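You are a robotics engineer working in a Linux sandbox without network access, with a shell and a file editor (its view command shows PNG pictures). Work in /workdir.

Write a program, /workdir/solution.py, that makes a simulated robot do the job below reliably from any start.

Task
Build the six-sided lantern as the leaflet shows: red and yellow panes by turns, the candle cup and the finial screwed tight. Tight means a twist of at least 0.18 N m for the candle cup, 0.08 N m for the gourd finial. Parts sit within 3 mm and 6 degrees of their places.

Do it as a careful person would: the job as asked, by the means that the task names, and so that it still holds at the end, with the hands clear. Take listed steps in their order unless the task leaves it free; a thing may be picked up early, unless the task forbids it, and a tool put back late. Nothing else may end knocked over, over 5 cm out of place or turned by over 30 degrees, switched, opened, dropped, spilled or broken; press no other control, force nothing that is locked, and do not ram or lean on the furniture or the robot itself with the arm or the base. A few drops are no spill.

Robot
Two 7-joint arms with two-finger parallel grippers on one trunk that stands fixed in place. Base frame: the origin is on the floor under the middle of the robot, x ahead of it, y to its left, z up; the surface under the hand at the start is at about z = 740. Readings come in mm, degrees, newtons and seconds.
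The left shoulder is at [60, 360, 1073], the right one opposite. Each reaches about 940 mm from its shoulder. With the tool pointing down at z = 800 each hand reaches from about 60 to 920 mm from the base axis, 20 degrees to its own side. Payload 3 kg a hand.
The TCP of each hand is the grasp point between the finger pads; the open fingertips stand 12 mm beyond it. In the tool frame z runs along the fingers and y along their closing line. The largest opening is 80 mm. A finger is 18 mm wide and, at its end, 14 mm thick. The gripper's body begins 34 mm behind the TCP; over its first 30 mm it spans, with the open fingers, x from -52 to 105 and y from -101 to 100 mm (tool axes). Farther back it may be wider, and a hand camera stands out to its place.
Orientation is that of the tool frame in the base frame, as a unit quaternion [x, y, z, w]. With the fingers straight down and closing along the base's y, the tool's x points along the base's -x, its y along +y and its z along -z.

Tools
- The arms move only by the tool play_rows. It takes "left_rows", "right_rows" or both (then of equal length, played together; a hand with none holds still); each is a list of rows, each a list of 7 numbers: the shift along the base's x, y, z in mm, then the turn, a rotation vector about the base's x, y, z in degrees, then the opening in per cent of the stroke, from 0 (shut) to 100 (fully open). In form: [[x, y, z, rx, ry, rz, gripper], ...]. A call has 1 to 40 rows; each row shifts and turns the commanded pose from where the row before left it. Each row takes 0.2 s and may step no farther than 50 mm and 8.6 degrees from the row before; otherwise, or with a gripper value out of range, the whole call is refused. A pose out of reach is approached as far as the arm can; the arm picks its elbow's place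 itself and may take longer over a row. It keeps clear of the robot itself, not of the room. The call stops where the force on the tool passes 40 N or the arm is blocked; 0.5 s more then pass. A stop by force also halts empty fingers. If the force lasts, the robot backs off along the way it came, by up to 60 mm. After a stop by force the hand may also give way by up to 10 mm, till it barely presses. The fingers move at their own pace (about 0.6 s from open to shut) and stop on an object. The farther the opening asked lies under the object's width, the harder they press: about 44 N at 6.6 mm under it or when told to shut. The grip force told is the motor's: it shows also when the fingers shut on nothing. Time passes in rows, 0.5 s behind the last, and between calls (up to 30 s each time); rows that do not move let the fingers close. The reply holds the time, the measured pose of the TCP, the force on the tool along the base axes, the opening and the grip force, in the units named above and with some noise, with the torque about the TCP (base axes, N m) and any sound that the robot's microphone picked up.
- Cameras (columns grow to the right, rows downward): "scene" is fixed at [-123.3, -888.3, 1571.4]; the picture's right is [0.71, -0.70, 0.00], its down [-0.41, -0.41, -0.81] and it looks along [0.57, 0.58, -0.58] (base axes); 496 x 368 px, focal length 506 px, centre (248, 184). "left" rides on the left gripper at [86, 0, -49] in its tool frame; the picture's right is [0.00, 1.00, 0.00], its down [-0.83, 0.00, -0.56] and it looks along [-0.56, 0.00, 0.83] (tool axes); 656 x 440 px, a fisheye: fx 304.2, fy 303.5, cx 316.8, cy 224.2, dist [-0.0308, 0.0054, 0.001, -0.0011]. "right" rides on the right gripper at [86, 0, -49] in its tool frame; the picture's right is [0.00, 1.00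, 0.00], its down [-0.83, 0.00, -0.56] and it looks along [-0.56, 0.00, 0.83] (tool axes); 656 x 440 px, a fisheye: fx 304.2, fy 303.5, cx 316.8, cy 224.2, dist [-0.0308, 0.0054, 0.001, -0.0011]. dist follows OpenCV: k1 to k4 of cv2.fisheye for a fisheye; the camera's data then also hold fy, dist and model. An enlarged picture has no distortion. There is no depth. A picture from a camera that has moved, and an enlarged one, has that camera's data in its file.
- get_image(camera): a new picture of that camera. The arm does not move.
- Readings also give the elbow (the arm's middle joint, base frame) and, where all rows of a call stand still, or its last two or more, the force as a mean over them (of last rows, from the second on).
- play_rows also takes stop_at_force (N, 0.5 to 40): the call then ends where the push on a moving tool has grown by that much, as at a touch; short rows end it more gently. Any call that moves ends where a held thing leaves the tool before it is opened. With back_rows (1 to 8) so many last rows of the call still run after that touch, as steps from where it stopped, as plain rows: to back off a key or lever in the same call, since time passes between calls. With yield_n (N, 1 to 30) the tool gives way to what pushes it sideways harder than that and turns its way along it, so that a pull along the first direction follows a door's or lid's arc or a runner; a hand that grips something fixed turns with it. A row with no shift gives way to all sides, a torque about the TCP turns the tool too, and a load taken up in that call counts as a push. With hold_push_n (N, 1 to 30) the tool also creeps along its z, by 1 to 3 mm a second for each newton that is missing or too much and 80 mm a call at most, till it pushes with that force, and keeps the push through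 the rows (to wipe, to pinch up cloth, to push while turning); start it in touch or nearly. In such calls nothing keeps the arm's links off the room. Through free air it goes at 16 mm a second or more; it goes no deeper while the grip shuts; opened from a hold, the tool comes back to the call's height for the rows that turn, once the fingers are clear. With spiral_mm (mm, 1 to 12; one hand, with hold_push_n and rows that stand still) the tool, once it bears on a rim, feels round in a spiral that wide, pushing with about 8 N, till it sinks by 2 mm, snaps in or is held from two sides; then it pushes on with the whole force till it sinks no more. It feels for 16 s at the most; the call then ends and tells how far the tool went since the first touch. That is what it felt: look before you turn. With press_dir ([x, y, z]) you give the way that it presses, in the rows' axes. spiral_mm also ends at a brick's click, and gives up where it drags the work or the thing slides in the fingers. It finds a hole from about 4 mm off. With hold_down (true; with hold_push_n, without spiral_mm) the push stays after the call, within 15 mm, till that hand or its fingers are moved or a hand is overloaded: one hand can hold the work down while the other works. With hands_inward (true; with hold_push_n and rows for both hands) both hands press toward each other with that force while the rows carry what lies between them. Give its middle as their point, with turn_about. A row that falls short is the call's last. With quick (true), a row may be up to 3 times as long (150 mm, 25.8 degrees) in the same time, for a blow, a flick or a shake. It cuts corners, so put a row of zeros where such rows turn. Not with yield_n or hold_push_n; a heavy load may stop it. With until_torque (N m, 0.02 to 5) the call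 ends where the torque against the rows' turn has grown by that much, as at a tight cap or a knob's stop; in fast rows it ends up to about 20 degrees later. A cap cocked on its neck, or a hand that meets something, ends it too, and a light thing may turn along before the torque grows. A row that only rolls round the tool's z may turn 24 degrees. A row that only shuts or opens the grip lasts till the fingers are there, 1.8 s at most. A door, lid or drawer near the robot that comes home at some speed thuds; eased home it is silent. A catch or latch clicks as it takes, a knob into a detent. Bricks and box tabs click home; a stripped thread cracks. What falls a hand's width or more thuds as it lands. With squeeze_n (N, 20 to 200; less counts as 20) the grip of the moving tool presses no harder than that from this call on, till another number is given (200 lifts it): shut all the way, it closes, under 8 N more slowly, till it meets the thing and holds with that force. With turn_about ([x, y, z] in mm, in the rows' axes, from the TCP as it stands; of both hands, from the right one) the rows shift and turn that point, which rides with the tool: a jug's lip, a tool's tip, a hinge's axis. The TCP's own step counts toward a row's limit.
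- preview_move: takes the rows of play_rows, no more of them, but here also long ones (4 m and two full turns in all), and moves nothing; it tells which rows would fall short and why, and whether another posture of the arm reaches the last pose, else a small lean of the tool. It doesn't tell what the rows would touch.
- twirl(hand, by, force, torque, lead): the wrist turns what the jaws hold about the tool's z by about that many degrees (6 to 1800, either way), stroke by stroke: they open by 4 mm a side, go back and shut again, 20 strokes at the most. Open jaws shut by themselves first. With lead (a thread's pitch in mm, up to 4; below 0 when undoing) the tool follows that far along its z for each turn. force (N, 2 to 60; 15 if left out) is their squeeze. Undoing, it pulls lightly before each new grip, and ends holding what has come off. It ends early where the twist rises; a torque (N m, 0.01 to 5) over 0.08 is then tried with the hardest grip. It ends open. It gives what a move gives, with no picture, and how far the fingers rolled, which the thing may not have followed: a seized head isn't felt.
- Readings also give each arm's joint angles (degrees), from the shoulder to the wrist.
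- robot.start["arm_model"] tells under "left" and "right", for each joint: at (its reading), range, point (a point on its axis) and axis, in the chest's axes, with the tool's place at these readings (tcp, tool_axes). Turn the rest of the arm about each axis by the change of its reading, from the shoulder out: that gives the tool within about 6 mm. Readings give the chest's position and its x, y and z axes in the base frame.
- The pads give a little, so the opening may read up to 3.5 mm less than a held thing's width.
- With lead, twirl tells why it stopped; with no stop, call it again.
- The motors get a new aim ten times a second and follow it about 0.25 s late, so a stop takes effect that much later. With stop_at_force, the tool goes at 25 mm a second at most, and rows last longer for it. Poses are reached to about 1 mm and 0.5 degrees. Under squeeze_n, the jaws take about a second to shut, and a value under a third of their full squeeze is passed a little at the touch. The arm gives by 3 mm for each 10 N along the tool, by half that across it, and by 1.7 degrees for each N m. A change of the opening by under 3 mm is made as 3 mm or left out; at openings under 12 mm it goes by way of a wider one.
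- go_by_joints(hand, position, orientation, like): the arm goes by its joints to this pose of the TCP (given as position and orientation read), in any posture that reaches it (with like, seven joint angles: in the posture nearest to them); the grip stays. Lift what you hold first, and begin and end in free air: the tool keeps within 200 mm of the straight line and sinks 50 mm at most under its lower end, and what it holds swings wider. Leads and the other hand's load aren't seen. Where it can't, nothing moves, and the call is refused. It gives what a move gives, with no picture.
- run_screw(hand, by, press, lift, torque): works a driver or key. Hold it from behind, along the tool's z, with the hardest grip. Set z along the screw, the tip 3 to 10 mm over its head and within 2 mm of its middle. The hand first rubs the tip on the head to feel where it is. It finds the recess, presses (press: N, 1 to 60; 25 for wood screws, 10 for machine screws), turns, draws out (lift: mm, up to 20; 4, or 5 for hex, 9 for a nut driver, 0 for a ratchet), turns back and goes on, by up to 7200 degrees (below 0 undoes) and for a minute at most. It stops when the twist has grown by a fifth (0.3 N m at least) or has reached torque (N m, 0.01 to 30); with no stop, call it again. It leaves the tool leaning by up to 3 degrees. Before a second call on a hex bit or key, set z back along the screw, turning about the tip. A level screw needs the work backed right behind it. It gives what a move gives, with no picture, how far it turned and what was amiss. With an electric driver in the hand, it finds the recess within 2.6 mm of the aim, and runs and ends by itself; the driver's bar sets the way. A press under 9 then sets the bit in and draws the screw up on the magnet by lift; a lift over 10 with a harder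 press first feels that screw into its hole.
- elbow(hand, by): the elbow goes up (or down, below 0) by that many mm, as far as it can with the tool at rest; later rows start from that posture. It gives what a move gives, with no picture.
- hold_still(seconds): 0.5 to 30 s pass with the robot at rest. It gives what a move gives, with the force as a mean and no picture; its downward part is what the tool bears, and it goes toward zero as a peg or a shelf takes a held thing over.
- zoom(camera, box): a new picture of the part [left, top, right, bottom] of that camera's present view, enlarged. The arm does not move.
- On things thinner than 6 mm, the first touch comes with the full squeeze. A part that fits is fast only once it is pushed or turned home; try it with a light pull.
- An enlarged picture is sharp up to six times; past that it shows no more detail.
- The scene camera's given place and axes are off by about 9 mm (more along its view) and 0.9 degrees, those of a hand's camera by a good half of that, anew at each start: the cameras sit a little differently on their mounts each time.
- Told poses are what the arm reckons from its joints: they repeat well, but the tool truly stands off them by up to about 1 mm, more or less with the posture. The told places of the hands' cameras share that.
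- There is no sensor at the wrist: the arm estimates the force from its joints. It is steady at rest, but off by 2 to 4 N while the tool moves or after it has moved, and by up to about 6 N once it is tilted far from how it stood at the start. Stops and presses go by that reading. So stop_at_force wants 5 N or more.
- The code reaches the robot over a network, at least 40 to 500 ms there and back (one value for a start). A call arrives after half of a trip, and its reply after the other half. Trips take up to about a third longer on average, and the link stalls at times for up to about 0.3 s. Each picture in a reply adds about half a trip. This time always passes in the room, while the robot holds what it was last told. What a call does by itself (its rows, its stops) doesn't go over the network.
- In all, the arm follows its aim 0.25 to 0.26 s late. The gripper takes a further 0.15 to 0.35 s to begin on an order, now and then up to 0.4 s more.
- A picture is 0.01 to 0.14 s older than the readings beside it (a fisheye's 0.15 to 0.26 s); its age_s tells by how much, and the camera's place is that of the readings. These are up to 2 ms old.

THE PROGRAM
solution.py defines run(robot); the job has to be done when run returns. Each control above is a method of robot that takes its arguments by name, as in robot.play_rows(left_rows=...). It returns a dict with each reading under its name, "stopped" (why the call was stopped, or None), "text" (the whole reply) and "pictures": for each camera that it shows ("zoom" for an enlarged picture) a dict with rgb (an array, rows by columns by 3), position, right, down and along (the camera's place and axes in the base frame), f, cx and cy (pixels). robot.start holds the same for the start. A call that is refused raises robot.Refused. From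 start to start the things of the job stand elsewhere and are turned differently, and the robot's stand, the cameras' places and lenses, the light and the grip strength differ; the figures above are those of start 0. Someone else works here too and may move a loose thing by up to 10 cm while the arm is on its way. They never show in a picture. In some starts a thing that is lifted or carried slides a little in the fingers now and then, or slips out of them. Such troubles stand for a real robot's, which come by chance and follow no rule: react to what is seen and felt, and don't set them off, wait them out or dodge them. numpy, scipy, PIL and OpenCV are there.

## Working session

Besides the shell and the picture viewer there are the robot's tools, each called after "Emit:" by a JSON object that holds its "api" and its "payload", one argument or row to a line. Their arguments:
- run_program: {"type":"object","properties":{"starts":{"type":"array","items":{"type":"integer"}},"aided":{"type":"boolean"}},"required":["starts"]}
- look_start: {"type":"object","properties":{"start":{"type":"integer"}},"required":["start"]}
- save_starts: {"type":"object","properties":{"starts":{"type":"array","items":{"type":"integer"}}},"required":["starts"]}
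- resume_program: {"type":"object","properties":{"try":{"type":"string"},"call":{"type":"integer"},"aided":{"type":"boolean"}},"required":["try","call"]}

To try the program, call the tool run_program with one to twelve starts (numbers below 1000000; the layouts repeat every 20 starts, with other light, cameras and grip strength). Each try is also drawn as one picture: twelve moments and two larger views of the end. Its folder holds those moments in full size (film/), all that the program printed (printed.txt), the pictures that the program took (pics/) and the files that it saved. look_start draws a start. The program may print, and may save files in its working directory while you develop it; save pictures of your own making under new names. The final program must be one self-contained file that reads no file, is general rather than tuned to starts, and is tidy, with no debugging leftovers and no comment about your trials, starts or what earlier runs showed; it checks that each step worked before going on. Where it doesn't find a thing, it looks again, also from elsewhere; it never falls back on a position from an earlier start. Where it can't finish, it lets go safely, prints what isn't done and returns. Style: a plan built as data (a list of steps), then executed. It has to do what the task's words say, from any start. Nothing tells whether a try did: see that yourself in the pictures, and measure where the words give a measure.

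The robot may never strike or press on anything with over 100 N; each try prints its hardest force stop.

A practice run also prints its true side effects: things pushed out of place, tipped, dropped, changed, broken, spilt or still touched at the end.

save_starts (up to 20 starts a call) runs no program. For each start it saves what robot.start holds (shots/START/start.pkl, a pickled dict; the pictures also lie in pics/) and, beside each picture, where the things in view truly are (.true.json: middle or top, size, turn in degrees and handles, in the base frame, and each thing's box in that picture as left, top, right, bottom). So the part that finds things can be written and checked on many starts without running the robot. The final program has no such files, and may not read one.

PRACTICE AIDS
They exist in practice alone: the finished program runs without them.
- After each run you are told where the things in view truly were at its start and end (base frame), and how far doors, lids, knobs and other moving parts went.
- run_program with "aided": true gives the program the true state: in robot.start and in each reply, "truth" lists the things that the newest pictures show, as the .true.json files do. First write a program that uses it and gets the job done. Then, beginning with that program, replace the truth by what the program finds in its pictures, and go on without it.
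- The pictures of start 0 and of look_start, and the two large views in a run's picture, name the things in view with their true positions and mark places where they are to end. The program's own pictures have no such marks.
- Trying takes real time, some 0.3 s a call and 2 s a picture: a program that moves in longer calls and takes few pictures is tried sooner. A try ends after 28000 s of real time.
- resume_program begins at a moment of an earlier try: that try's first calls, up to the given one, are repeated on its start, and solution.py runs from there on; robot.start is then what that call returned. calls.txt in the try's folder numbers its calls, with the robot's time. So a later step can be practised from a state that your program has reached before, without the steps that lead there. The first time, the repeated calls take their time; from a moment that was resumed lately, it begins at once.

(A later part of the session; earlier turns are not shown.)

View /workdir/runs/038_start203/film.png

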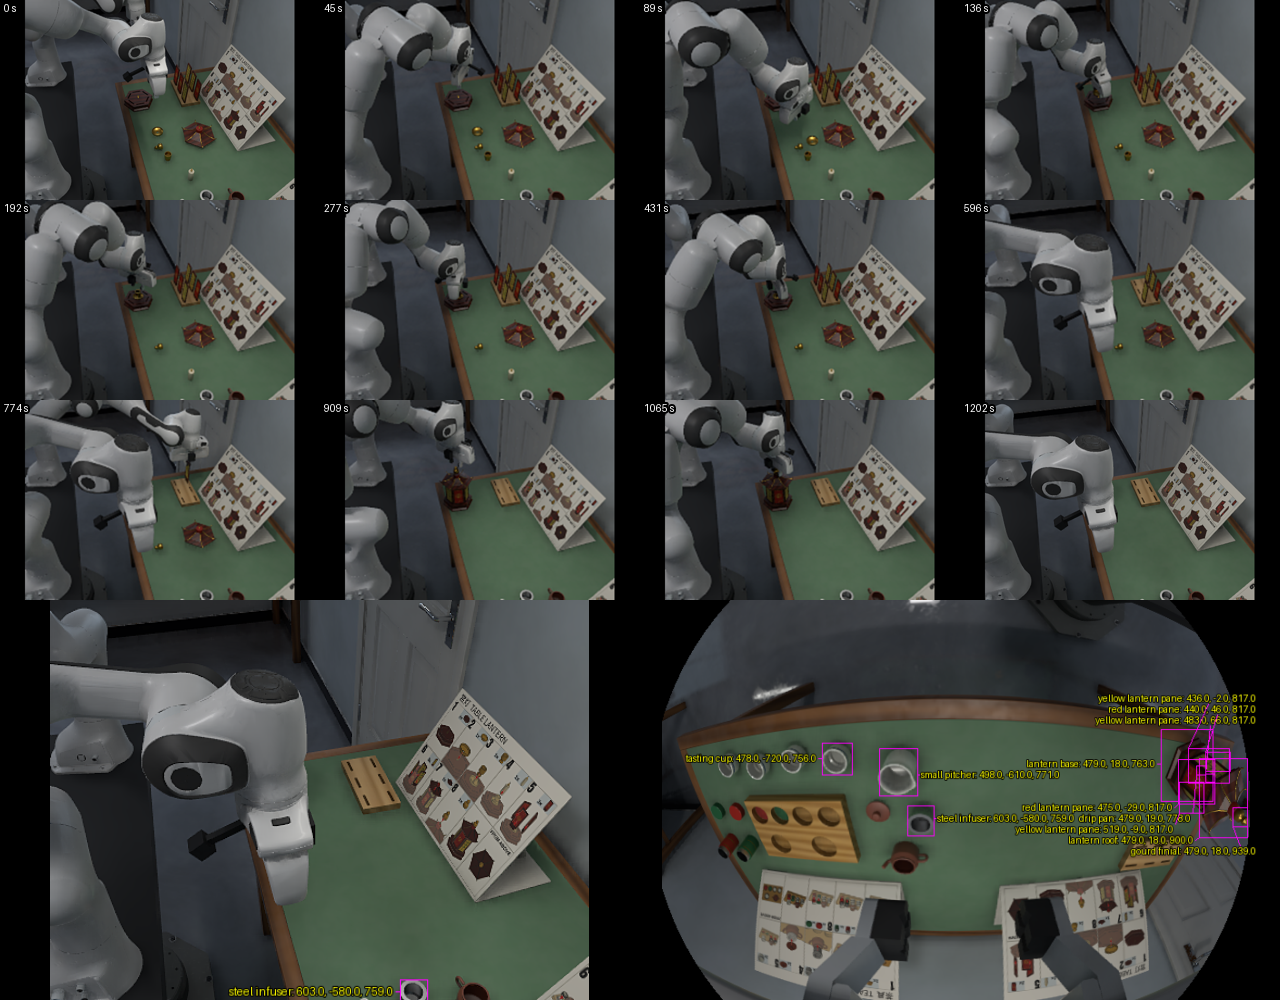

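View /workdir/runs/038_start204/film.png

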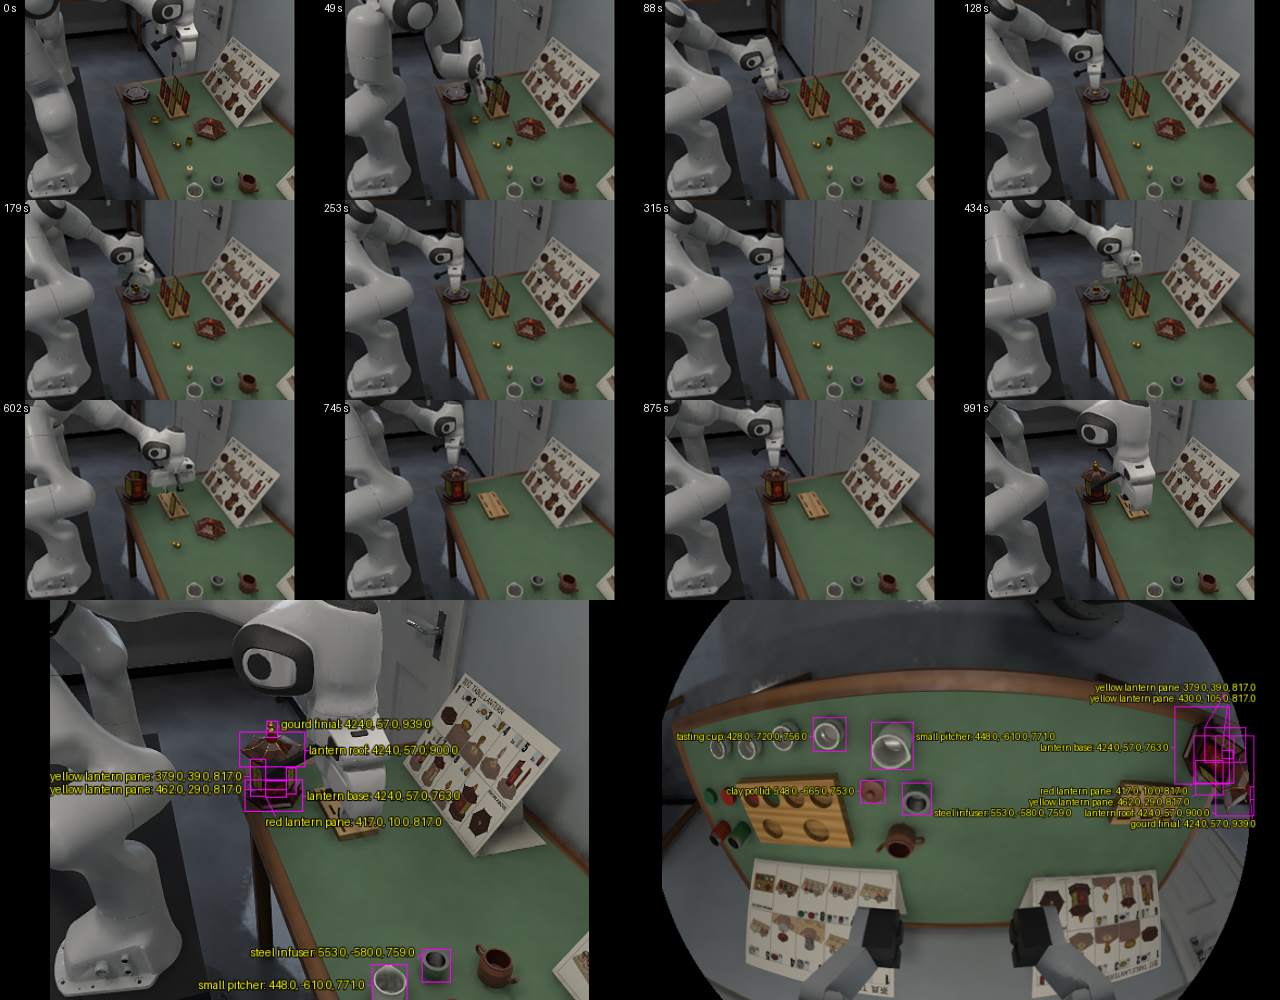

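```bash
cd /workdir && sed -n 1450,2130p solution.py
```

```text
# ------------------------------------------------------------------ building

# Where a pane's tongue feels for its slot, along and across the camera's line of sight.
PROBES = [(0, 0), (0.9, 0), (2.2, 0), (-1.5, 0), (0, 1.4), (0, -1.4), (4, 0), (-3.5, 0)]
MEETING_POINT = (470, 0, 1020)
HAND_DOTS = np.vstack([box(*corners.T.ravel()).dots(12) for corners in hand_boxes(30)])
STRIDE = 10


@dataclass
class Grasp:
    """A way for an arm to take a part: the tool in the part's frame, and the pose that the fingers give the part."""
    arm: Arm
    frame: np.ndarray
    pose: np.ndarray
    width: float
    opening: float
    merit: float

    @property
    def tool(self):
        return self.pose @ self.frame


def holds(kind, pose):
    """All the tool poses, in a part's frame, that take it from above, each with its width and its awkwardness."""
    if kind in PANES:
        closings = [(spin, kind.width, height) for spin in (0, 180) for height in (kind.grip, 60, TONGUE)]
        closings += [(spin, 50.0, height) for spin in (90, 270) for height in (kind.flank, 85, 60, 45, 30)]
    else:
        level = bearing(pose[2, :3]) if tilt(pose) > 3 else 0.0
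        closings = [(level + spin, kind.width, kind.grip) for spin in range(0, 360, 15)]
    for (spin, width, height), skew in itertools.product(closings, range(-180, 180, 15)):
        frame = tool_pose((0, 0, kind.flank if skew and height == kind.grip else height), spin, skew)
        tool = pose @ frame
        if tool[2, 2] < -0.65 and (abs(tool[2, 1]) < 0.3 or kind in PANES):
            yield frame, width, abs(skew) / 3 + 30 * abs(tool[2, 1]) + (kind.grip - height) / 4


def pushed(frame, half, finger, way):
    """The motions of a rectangle on the felt, one for each stride, while a finger pushes it along a way."""
    start, spread = frame, 0.8 * half @ half
    for travel in np.arange(2, 201, 2):
        point = apply(inverse(frame), finger + way * travel)[:2]
        depths = half - np.abs(point)
        if depths.min() > 0:
            inward, lever = -np.sign(point) * np.eye(2)[depths.argmin()], np.array([-point[1], point[0]])
            mobility = np.eye(2) + np.outer(lever, lever) / spread
            force = np.linalg.solve(mobility, way[:2] @ frame[:2, :2])
            force = inward + np.clip(force / max(force @ inward, 1e-3) * (inward == 0), -0.5, 0.5)
            force *= depths.min() / (inward @ mobility @ force)
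            frame = frame @ shift(*force) @ turn(z=np.degrees(lever @ force / spread))
        if travel % STRIDE == 0:
            yield frame @ inverse(start)


def slides(kind, pose):
    """The straight strokes that push a pane or carry another part: start, direction and the motion at each stride."""
    dots = apply(pose, kind.dots)
    if kind not in PANES:
        start = np.r_[apply(pose, kind.middle)[:2], max(dots[:, 2].min(), dots[:, 2].max() - 35)]
        for way in (turn(z=angle)[:3, 0] for angle in range(0, 360, 15)):
            yield start, way, (shift(*way * travel) for travel in range(STRIDE, 201, STRIDE))
        return
    centre, size, angle = cv2.minAreaRect(dots[:, :2].astype(np.float32))
    for side, share, slant in itertools.product(range(4), (0, -0.4, 0.4, -0.75, 0.75), (0, -25, 25)):
        frame, half = shift(*centre) @ turn(z=angle + 90 * side), np.roll(size, side) / 2
        start, way = apply(frame, (-half[0], share * half[1], 0)), (frame @ turn(z=slant))[:3, 0]
        gaps = np.linalg.norm((dots - start)[:, :2], axis=1)
        start[2] = dots[gaps < gaps.min() + 6, 2].min()
        yield start, way, pushed(frame, half, start, way)


def footholds(kind, start, way, boxes):
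    """The tool poses that set the hand's foremost end at a stroke's start, with their awkwardness, the least first."""
    end = boxes[boxes[:, 1, 2] > boxes[:, 1, 2].max() - 1]
    corners = list(itertools.product(*zip(end.min((0, 1))[:2], end.max((0, 1))[:2]), [end[0, 1, 2]]))
    rated = []
    for spin, pitch in itertools.product(range(0, 360, 30), (0, -22, 22, 40)):
        tool = tool_pose(start, bearing(way) + spin, pitch)
        if kind in PANES:
            tips = apply(tool, corners)
            tool = shift(*(start - 7 * way - tips[tips @ way > (tips @ way).max() - 2].mean(0))) @ tool
        tool = shift(z=start[2] + 2 - TABLE - headroom(tool, end)) @ tool
        if headroom(tool, boxes[BODY]) > 6:
            rated.append((abs(pitch) / 4 + 8 * (kind in PANES and spin % 90 > 0), tool))
    return sorted(rated, key=lambda pair: pair[0])


def flattened(kind, pose):
    """How a thing comes to rest on the table from a pose: a pane on a face, anything else as it is."""
    if kind in PANES:
        face = pose[:3, 1] * (1 if pose[2, 1] > 0 else -1)
        pose = placed(aligning(face, UP) @ pose, apply(pose, kind.middle)) @ shift(*-kind.middle)
    return resting(kind, pose)


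def hover(tool, top):
    """The pose on the way to a grasp from which the part is looked at once more."""
    back = tool @ shift(z=-20)
    return shift(z=max(top + 32, TABLE + 95, back[2, 3]) - back[2, 3]) @ back


class Builder(Lookout):
    """Takes the parts, seats them and screws them tight."""

    # Planning

    def grasps(self, part):
        """The grasps for which there is reach and room, best first.

        For a pane in the holder the fingers open wide enough for any lean, and they best set it upright.
        """
        others, own = self.world.obstacles(part), apply(part.pose, part.kind.dots)
        others = others[np.linalg.norm(others - part.middle, axis=1) < 400]
        found = []
        for lean in (0, -3, 3, -6, 6) if part.stowed else (0,):
            pose = part.pose @ leaning(lean)
            spares = [3.7 * (PLAY + abs(lean)) + spare for spare in (14, 7)] if part.stowed else [24, 10]
            for frame, width, awkward in holds(part.kind, pose):
                if part.stowed and (awkward > 12 or width > part.kind.width):
                    continue
                for spare, lift in itertools.product(spares, (0, 3, 6, 9)):
                    opening, tool = min(width + spare, 79.5), pose @ frame
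                    boxes = hand_boxes(opening)
                    tool = shift(z=max(lift, 0.7 - headroom(tool, boxes[FINGERS]))) @ tool
                    if headroom(tool, boxes[BODY]) < 2 or clearance(own, tool, boxes) < 2.5:
                        continue
                    room = min(clearance(others, tool, boxes), shaft(others, tool @ shift(z=-20), boxes))
                    if room > 2:
                        merit = min(room, 14) - awkward - abs(lean) - 5 * (spare < spares[0]) - lift * part.stowed
                        found += [Grasp(arm, inverse(pose) @ tool, pose, width, opening,
                                        merit + min(arm.slack(tool), 60) / 6 + 6 * (arm is self.arm))
                                  for arm in self.arms if arm.slack(tool) > 0]
                        break
        return sorted(found, key=lambda grasp: -grasp.merit)

    def seatings(self, arm, part, frame, width, seat):
        """The poses in the host's frame, best first, that an arm can give a part held in this way."""
        if seat.host is BASE and part.kind in PANES and width > 10:
            return []
        host, shut, boxes = self.world.the(seat.host), hand_boxes(width), hand_boxes(width + 8)
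        points = self.world.obstacles(part)
        points = points[np.linalg.norm(points - apply(host.pose, origin(seat.frame)), axis=1) < 400]
        rated = []
        for spin in np.arange(0, 360, seat.kind.symmetry or 15):
            local = shift(z=seat.thread) @ seat.frame @ turn(z=spin)
            tool = host.pose @ local @ frame
            slack = min(arm.slack(tool), arm.slack(shift(z=40) @ tool))
            if slack > 0 and tool[2, 2] < -0.45 and headroom(tool, boxes) > 3:
                room = min(clearance(points, tool, boxes), shaft(points, tool, shut))
                turning = abs(arm.twist(tool) - arm.twist(arm.pose)) if part.host is arm else 0
                if room > 0.5:
                    rated.append((min(room, 14) + min(slack, 60) / 5 - turning / 40, local))
        return [local for _, local in sorted(rated, key=lambda pair: -pair[0])]

    def meeting(self, giver, part, frame, width):
        """Where the other hand can take a pane so held by its top: both tools' poses and the new grasp, or None."""
        taker = self.partner(giver)
        for yaw, spin in itertools.product((0, -90 * taker.sign), (0, 180)) if part.kind in PANES else ():
            top = shift(*MEETING_POINT) @ turn(x=-40 * taker.sign) @ tool_pose((0, 0, 0), yaw)
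            grasp = tool_pose((0, 0, part.kind.grip), spin)
            tool = top @ inverse(grasp) @ frame
            if (tool[2, 2] < -0.4 and giver.slack(tool) > 0
                    and clearance(apply(top, HAND_DOTS), tool, hand_boxes(width + 14)) > 20
                    and any(self.seatings(taker, part, grasp, part.kind.width, seat)
                            for seat in [part.goal, *self.world.holder_seats(part)])):
                return tool, top, grasp
        return None

    def onward(self, part):
        """The grasps that lead to a part's goal, to the other hand or to the holder, with the tool's pose there."""
        def leading_to(seats):
            for grasp, seat in itertools.product(grasps, seats):
                for local in self.seatings(grasp.arm, part, grasp.frame, grasp.width, seat)[:1]:
                    yield grasp, self.world.the(seat.host).pose @ local @ grasp.frame

        grasps = self.grasps(part)
        yield from leading_to([part.goal])
        for grasp in grasps:
            if meeting := self.meeting(grasp.arm, part, grasp.frame, grasp.width):
                yield grasp, meeting[0]
        yield from leading_to([] if part.stowed else self.world.holder_seats(part))

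    def promising(self, part, pose):
        """Whether a part could be taken on towards its goal if it were left at this pose."""
        local, host, seat = part.local, part.host, part.seat
        part.put(flattened(part.kind, pose))
        leads_on = any(self.onward(part))
        part.local, part.host, part.seat = local, host, seat
        return leads_on

    def plan_grasp(self, part):
        """A grasp that leads on, failing that any grasp, failing that None; its arm is put to use."""
        top = part.hull[:, 2].max()
        for grasp, tool in self.onward(part):
            above = hover(grasp.tool, top)
            if self.use(grasp.arm).reaches(above, grasp.tool, above, shift(z=40) @ tool, tool):
                return grasp
        return next((grasp for grasp in self.grasps(part)
                     if self.use(grasp.arm).reaches(hover(grasp.tool, top), grasp.tool)), None)

    def plan_tow(self, part, boxes, surely=False):
        """The tool pose and the stroke that best, or surely, bring a part into the open; their arm is put to use."""
        kind, points = part.kind, self.world.obstacles(part)
        points, own = points[np.linalg.norm(points - part.middle, axis=1) < 450], apply(part.pose, kind.dots)

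        def crowding(pose):
            local, margin = apply(inverse(pose), points), (1, 3, 1)
            return ((local > kind.bounds[0] - margin) & (local < kind.bounds[1] + margin)).all(1).sum()

        def passable(pose):
            return crowding(pose) <= limit and self.world.inland(apply(pose, kind.middle)) >= border

        def openness(pose):
            tool = tool_pose((*apply(pose, kind.middle)[:2], TABLE + 12), bearing(pose[:3, 2]))
            reach = max(arm.slack(tool_pose(origin(tool), arm.middle_yaw(origin(tool)))) for arm in self.arms)
            return clearance(points, tool, np.array([[(0, -68, -275), (0, 68, -75)]]), 80) + min(reach - 30, 0)

        def able(tool, stroke):
            return [arm for arm in (self.arm, self.partner(self.arm))[:1 if self.arm.held else 2]
                    if min(arm.slack(tool), arm.slack(shift(*stroke) @ tool)) > 5]

        options, limit, border = [], 1.5 * crowding(part.pose), min(self.world.inland(part.middle), 55)
        for start, way, motions in () if part.stowed else slides(kind, part.pose):
            poses = list(itertools.takewhile(passable, (motion @ part.pose for motion in motions)))
            reached = 1
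            for awkward, tool in footholds(kind, start, way, boxes) if len(poses) > 1 else ():
                if reached < len(poses) and min(shaft(points, tool, boxes), shaft(own, tool, boxes)) > 2:
                    for index, pose in enumerate(poses):
                        stroke = way * STRIDE * (index + 1)
                        if not able(tool, stroke) or clearance(points, shift(*stroke) @ tool, boxes) < 2:
                            break
                        if index >= reached and shaft(points, shift(*stroke) @ tool, boxes) > 2:
                            options.append((openness(pose) - awkward - index / 3, tool, stroke, pose))
                            reached = index + 1
        options.sort(key=lambda option: RANDOM.uniform(0, 12) - option[0])
        choice = (option for option in options[:36:3] if self.promising(part, option[3]))
        for _, tool, stroke, _ in itertools.chain(choice, [] if surely else options):
            for arm in able(tool, stroke):
                if self.use(arm).reaches(shift(z=60) @ tool, tool, shift(*stroke) @ tool):
                    return tool, stroke
        return None

    def open_spots(self, part):
        """Spots of free felt for a part, best first: roomy, near and in reach of both arms."""
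        def merit(pair):
            spot, room = pair
            reach = [min(arm.slack(tool_pose(spot, arm.middle_yaw(spot))), 80) for arm in self.arms]
            return min(room, 130) + sum(reach) / 3 - norm(spot - part.middle) / 8

        spots = []
        for spot, _ in sorted(self.world.free_spots(part.kind.radius, part), key=merit, reverse=True):
            if all(norm(spot - other) > 30 for other in spots):
                spots.append(spot)
        return spots

    # Taking and leaving

    def take(self, part, seat):
        """Looks at a part once more from over it, grips it and lifts it, unless it turns up at its seat."""
        part.goal = seat
        for _ in range(6):
            for thing in self.world.things:
                self.located(thing)
            if part.seat is seat:
                return
            grasp = self.plan_grasp(part)
            if grasp is None:
                self.tow(part)
                continue
            arm, before = self.arm, part.pose
            arm.fingers(grasp.opening)
            arm.travel(hover(grasp.tool, part.hull[:, 2].max()))
            above = arm.pose
            self.check(part.host or part)
            if norm(difference(above, arm.pose)) < 3 and norm(difference(before, part.pose)) < 7:
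                break
        else:
            raise Trouble(f"the {part.kind.name} does not stay in its place")
        tool = part.pose @ inverse(before) @ grasp.tool
< truncated lines 282-379 >
...def plan_approach(self, seat):
        """The held part's goal in the host's frame and the way to where it waits; two Nones if out of reach."""
        arm, part, host = self.arm, self.arm.held, self.world.the(seat.host)
        points, boxes = self.world.obstacles(), arm.bulk()
        for local in self.seatings(arm, part, inverse(part.local), arm.opening, seat)[:6]:
            home = host.pose @ local @ inverse(part.local)
            tool = shift(z=seat.depth - seat.thread + 13) @ home
            ways = [(host.pose @ seat.frame)[:3, 1]] if part.kind in PANES else [tool[:3, 1], -tool[:3, 1]]
            waits = [shift(*way * seat.aside * share + UP * lift) @ tool
                     for lift in (0, 30, 60, 120) for share in (1, 0.5) for way in ways]
            waits = [wait for wait in waits if arm.slack(wait) > 5 and clearance(points, wait, boxes) > 11]
            for stations in map(arm.route, waits[:2] + [tool]):
                if arm.reaches(*stations, tool, home):
                    return local, stations
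        return None, None

    def line_up(self, seat):
        """Carries the held part near its seat and measures both; returns its goal in the host's frame, or None."""
        arm, part, host = self.arm, self.arm.held, self.world.the(seat.host)
        for _ in range(4):
            self.located(host)
            local, stations = self.plan_approach(seat)
            if local is None:
                break
            before = host.pose @ local @ inverse(part.local)
            arm.go(*stations)
            measured = self.measure_grip()
            self.check(host)
            after = host.pose @ local @ inverse(part.local)
            if measured and norm(difference(stations[-1], arm.pose)) < 6 and norm(difference(before, after)) < 8:
                return local
        return None

    def hand_over(self):
        """Passes a pane that is held from its side to the other hand, which takes its top; returns whether it could."""
        giver, taker, part = self.arm, self.partner(self.arm), self.arm.held
        meeting = self.meeting(giver, part, inverse(part.local), giver.opening)
        if meeting is None:
            return False
        if not taker.calibrated:
            self.use(taker)
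        tool, _, grasp = meeting
        self.use(giver).travel(tool)
        self.measure_grip()
        top, self.arm = part.pose @ grasp, taker
        try:
            taker.fingers(part.kind.width + 26)
            taker.travel(top @ shift(z=-60))
            self.grip(top, part.kind.width)
        except Trouble:
            taker.fingers(part.kind.width + 26)
            taker.go(taker.pose @ shift(z=-50))
            self.use(giver)
            raise
        part.put(taker.pose @ inverse(grasp), taker)
        giver.fingers(giver.opening + 14)
        giver.go(giver.pose @ shift(z=-60))
        giver.park()
        return True

    def set_down(self, shunned=MEETING_POINT):
        """Leaves the held part where it can be taken anew: a pane in the holder, far from a point, else on the felt."""
        point = apply(inverse(self.located(self.world.the(HOLDER)).pose), shunned)
        seats = sorted(self.world.holder_seats(self.arm.held), key=lambda seat: -norm(origin(seat.frame) - point))
        if not any(map(self.insert, seats)):
            self.lay_down()

    def lay_down(self):
        arm, part = self.arm, self.arm.held
        tool = self.plan_resting(part)
        arm.travel(shift(z=18) @ tool)
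        arm.feel(shift(z=-4) @ tool, 6)
        self.let_go(part.pose)
        part.forget()

    def plan_resting(self, part):
        """A tool pose that lays the held part on free felt, upright if it can right itself from there."""
        arm, kind, boxes, points = self.arm, part.kind, hand_boxes(self.arm.opening + 10), self.world.obstacles()
        ways = []
        for pitch in range(-46, 47, 4):
            tool = tool_pose((0, 0, 0), 0, pitch)
            tool = resting(kind, tool @ part.local) @ inverse(part.local)
            lean, fall = tilt(tool @ part.local), max(0.5 - headroom(tool, boxes[FINGERS]), 0)
            if headroom(shift(z=fall) @ tool, boxes[BODY]) > 2:
                ways.append((lean if lean <= kind.lean else 110 + abs(lean - 90), shift(z=fall) @ tool))
        tool = min(ways, key=lambda pair: pair[0])[1]
        goals = []
        for spot, twist in itertools.product(self.open_spots(part)[:30], (0, 45, -45, 90, -90)):
            goal = turn(z=arm.middle_yaw(spot) + twist) @ tool
            goal = shift(*(spot - apply(goal @ part.local, kind.middle))[:2]) @ goal
            if arm.slack(goal) > 20 and shaft(points, goal, boxes) > 10:
                goals.append(goal)
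        choice = (goal for goal in goals[:20] if part.goal and self.promising(part, goal @ part.local))
        for goal in itertools.chain(choice, goals):
            if arm.reaches(shift(z=60) @ goal, goal):
                return goal
        raise Trouble(f"there is no room to set the {kind.name} down")

    def next_part(self, kind):
        """The loose part of a kind to take next: one that has strayed from the holder, else the nearest to the base."""
        base = self.located(self.world.the(BASE))
        return min((part for part in self.world.all(kind) if part.seat is None or part.stowed),
                   key=lambda part: -1 if part.host is None else norm(self.located(part).middle - base.middle))

    # The steps of the plan

    def mount(self, seat):
        """Puts a part at its seat; a grip that will not do is changed by the other hand, the holder or the table."""
        if self.arm.held and self.arm.held.goal is not seat:
            self.set_down()
        for _ in range(6):
            if not self.world.seated(seat) and not self.arm.held:
                self.take(self.next_part(seat.kind), seat)
            if self.world.seated(seat) or self.insert(seat):
                return self.confirm(self.located(self.world.seated(seat)), seat.thread)
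            if not self.hand_over():
                self.set_down()
        raise Trouble(f"the {seat.kind.name} cannot be brought to its seat")

    def refill(self, seats):
        """Fills those of the seats that a borrowed part has left empty."""
        for seat in seats:
            if not self.world.seated(seat):
                self.mount(seat)

    def sweep(self, arm, part):
        """The widest range of yaws through which an arm can turn a seated part, as its first and last yaw."""
        points, boxes = self.world.obstacles(part), hand_boxes(part.kind.width + 10)
        point = apply(part.host.pose @ part.seat.frame, (0, 0, part.kind.grip + 1))
        yaws = arm.middle_yaw(point) + np.arange(-110, 121, 10)
        free = [arm.slack(tool_pose(point, yaw)) > 0 and clearance(points, tool_pose(point, yaw), boxes[BODY]) > 6
                for yaw in yaws]
        runs = [[yaw for yaw, _ in run] for good, run in itertools.groupby(zip(yaws, free), lambda pair: pair[1]) if good]
        run = max(runs, key=len, default=[0])
        return run[-1], run[0]

    def screw(self, seat):
        """Turns a part down its thread stroke by stroke, pressing on it so that the lantern stays put.

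        It is tight when the mean torque with the fingers shut exceeds that with them open by enough.
        """
        if self.world.seated(seat) is None:
            self.mount(seat)
        part = self.located(self.world.seated(seat))
        self.use(max(self.arms, key=lambda arm: np.subtract(*self.sweep(arm, part)) + 60 * (arm is self.arm)))
        arm, width = self.arm, part.kind.width
        first, last = self.sweep(arm, part)
        if first - last < 40:
            raise Trouble(f"there is no room to turn the {part.kind.name}")

        def grip_pose():
            return tool_pose(apply(part.pose, (0, 0, part.kind.grip + 2.5)), first)

        arm.fingers(width + 12)
        arm.travel(shift(z=40) @ grip_pose() @ turn(z=-16))
        idle = arm.mean_torque()
        self.check(part.host)
        self.grip(grip_pose(), width)
        left = part.local[2, 3] - seat.frame[2, 3]
        while left > -2.5 * seat.pitch:
            stopped = arm.roll(last - first, 8 if left > 1.3 * seat.pitch else 5, hold_push_n=12, until_torque=0.3)
            twist = arm.mean_torque(hold_push_n=12) - idle if stopped or left < -0.5 * seat.pitch else 0.0
            left -= max(first - arm.twist(arm.pose), 20) / 360 * seat.pitch
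            part.local = shift(z=max(left, 0)) @ seat.frame
            arm.ease_off()
            arm.fingers(width + 9)
            if twist > seat.twist + 0.06:
                arm.rise(35)
                part.local = seat.frame
                return self.confirm(part)
            if norm(difference(arm.pose, grip_pose())[:2]) > 6:
                raise Trouble(f"the {part.kind.name} has been pushed aside")
            if arm.roll(first - arm.twist(arm.pose), 15):
                raise Trouble(f"the hand met something around the {part.kind.name}")
            arm.steer(grip_pose(), tolerance=0.6)
            self.shut(width)
        raise Trouble(f"the {part.kind.name} does not get tight")

    def square(self, seat):
        """Sets the roof right by its knob, as far as the tightening has turned or shifted it on the panes."""
        roof = self.located(self.world.the(seat.kind))
        for offset, angle in ((1.5, 2), (1.5, 2), (2, 3), (2, 3), (2.5, 4.5)):
            pose = self.measure_seated(roof)
            miss = difference(pose, roof.pose)
            if norm(miss[:2]) < offset and abs(miss[5]) < angle:
                return
            arm = self.arm
            tool = tool_pose(apply(pose, (0, 0, 59)), np.mean(self.sweep(arm, self.world.the(FINIAL))))
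            arm.fingers(ROOF.width + 16)
            arm.travel(shift(z=45) @ tool)
            self.grip(tool, ROOF.width)
            arm.play([np.r_[0, 0, 1.5, 0, 0, 0]])
            arm.play([np.r_[miss[:2], 0, 0, 0, miss[5]] / 4] * 4)
            arm.feel(shift(z=-3) @ arm.pose, 6, 1.5)
            arm.ease_off()
            arm.fingers(ROOF.width + 10)
            arm.rise(45)
        raise Trouble("the roof does not sit square on the panes")

    def slot_slack(self, pose):
        """How well the arm that is best at the holder reaches all the slots of a base at this pose."""
        panes = [apply(pane.pose, (0, 0, RED.grip)) for pane in self.world.all(*PANES)]
        slots = [apply(pose @ turn(z=spin), (0, SLOT_RADIUS + 25, 150)) for spin in range(0, 360, 60)]
        return max(min(arm.slack(tool_pose(point, arm.middle_yaw(point))) + 30 * (index >= 6)
                       for index, point in enumerate(slots + panes)) for arm in self.arms)

    def bring_near(self):
        """Lifts the base by its cup to where one arm reaches both it and the panes, unless it stands so already."""
        world, base, cup = self.world, self.world.the(BASE), self.world.the(CUP)
        if self.arm.held:
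            self.set_down()
        if self.slot_slack(self.located(base).pose) > 5:
            return
        arm, start = self.arm, origin(base.pose)

        def merit(pair):
            spot, room = pair
            own = arm.slack(tool_pose(spot + 200 * UP, arm.middle_yaw(spot)))
            return min(self.slot_slack(shift(*spot)), own, 40) * 3 + min(room, 125) - norm(spot - start) / 10

        spots = world.free_spots(76, base, *world.riders(base))
        if not spots:
            raise Trouble("there is no better place for the base")
        spot = max(spots, key=merit)[0]
        yaw = np.mean(self.sweep(arm, cup))
        arm.fingers(CUP.width + 16)
        arm.travel(tool_pose(apply(cup.pose, (0, 0, CUP.grip + 40)), yaw))
        self.check(base)
        self.grip(tool_pose(apply(cup.pose, (0, 0, CUP.grip)), yaw), CUP.width)
        base.put(base.pose, arm)
        goal = shift(*(spot - origin(base.pose))) @ arm.pose
        arm.travel(shift(z=14) @ goal)
        arm.feel(shift(z=-5) @ goal, 9)
        self.let_go(shift(*origin(base.pose)[:2], TABLE) @ turn(z=bearing(base.pose[:3, 0])))
        self.check(base)

    def recover(self, anew):
        """Gets the hand clear after a trouble; to begin anew, it sets down what it holds."""
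        arm = self.arm
        if not arm.held:
            arm.ease_off()
            arm.fingers(min(arm.opening + 10, 79.5))
        arm.feel(shift(z=max(TABLE + 110 - arm.pose[2, 3], 25)) @ arm.pose, 20, 5)
        if arm.held and anew:
            self.set_down()

    def withdraw(self):
        """Leaves the hands empty and away from the work."""
        if self.arm.held:
            self.lay_down()
        self.arm.park()


# ------------------------------------------------------------------ the plan

PAN_SEAT = Seat(PAN, BASE, shift(z=DECK), depth=14)
CUP_SEAT = Seat(CUP, BASE, shift(z=DECK + 2), depth=12, thread=5.8, pitch=1.5, twist=0.18)
CANDLE_SEAT = Seat(CANDLE, BASE, shift(z=DECK + 20), depth=16)
PANE_SEATS = [Seat(PANES[slot % 2], BASE, turn(z=60 * slot) @ shift(0, SLOT_RADIUS, DECK - TONGUE), TONGUE, aside=30)
              for slot in range(6)]
ROOF_SEAT = Seat(ROOF, BASE, shift(z=128), depth=9, aside=150)
FINIAL_SEAT = Seat(FINIAL, ROOF, shift(z=52), depth=12, thread=6, pitch=1.0, twist=0.08)

PLAN = [
    ("find the parts", Builder.survey),
    ("lay the drip pan over the stud", Builder.mount, PAN_SEAT),
    ("set the candle cup on the stud", Builder.mount, CUP_SEAT),
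    ("screw the candle cup tight", Builder.screw, CUP_SEAT),
    ("bring the base within reach of the panes", Builder.bring_near),
    ("stand the candle in the cup", Builder.mount, CANDLE_SEAT),
    *[(f"stand red pane {count} in its slot", Builder.mount, seat) for count, seat in enumerate(PANE_SEATS[0::2], 1)],
    *[(f"stand yellow pane {count} in its slot", Builder.mount, seat) for count, seat in enumerate(PANE_SEATS[1::2], 1)],
    ("have a pane in every slot", Builder.refill, PANE_SEATS),
    ("set the roof on the panes", Builder.mount, ROOF_SEAT),
    ("set the finial on the roof", Builder.mount, FINIAL_SEAT),
    ("screw the finial tight", Builder.screw, FINIAL_SEAT),
    ("square the roof", Builder.square, ROOF_SEAT),
    ("take the hands away", Builder.withdraw),
]
ATTEMPTS = 12


def carry_out(builder, name, action, *arguments):
    """Does one step, again after each trouble of whatever sort; returns whether it is done."""
    for attempt in range(ATTEMPTS):
        try:
            if attempt:
                builder.recover(anew=attempt % 2 == 0)
            action(builder, *arguments)
            return True
        except Exception as trouble:
            print(f"{name}: {trouble}")
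    return False


def run(robot):
    builder = Builder(robot)
    for index, step in enumerate(PLAN):
        if not carry_out(builder, *step):
            carry_out(builder, *PLAN[-1])
            print("Not done: " + "; ".join(name for name, *_ in PLAN[index:-1]))
            return
    print("The lantern is built.")
```

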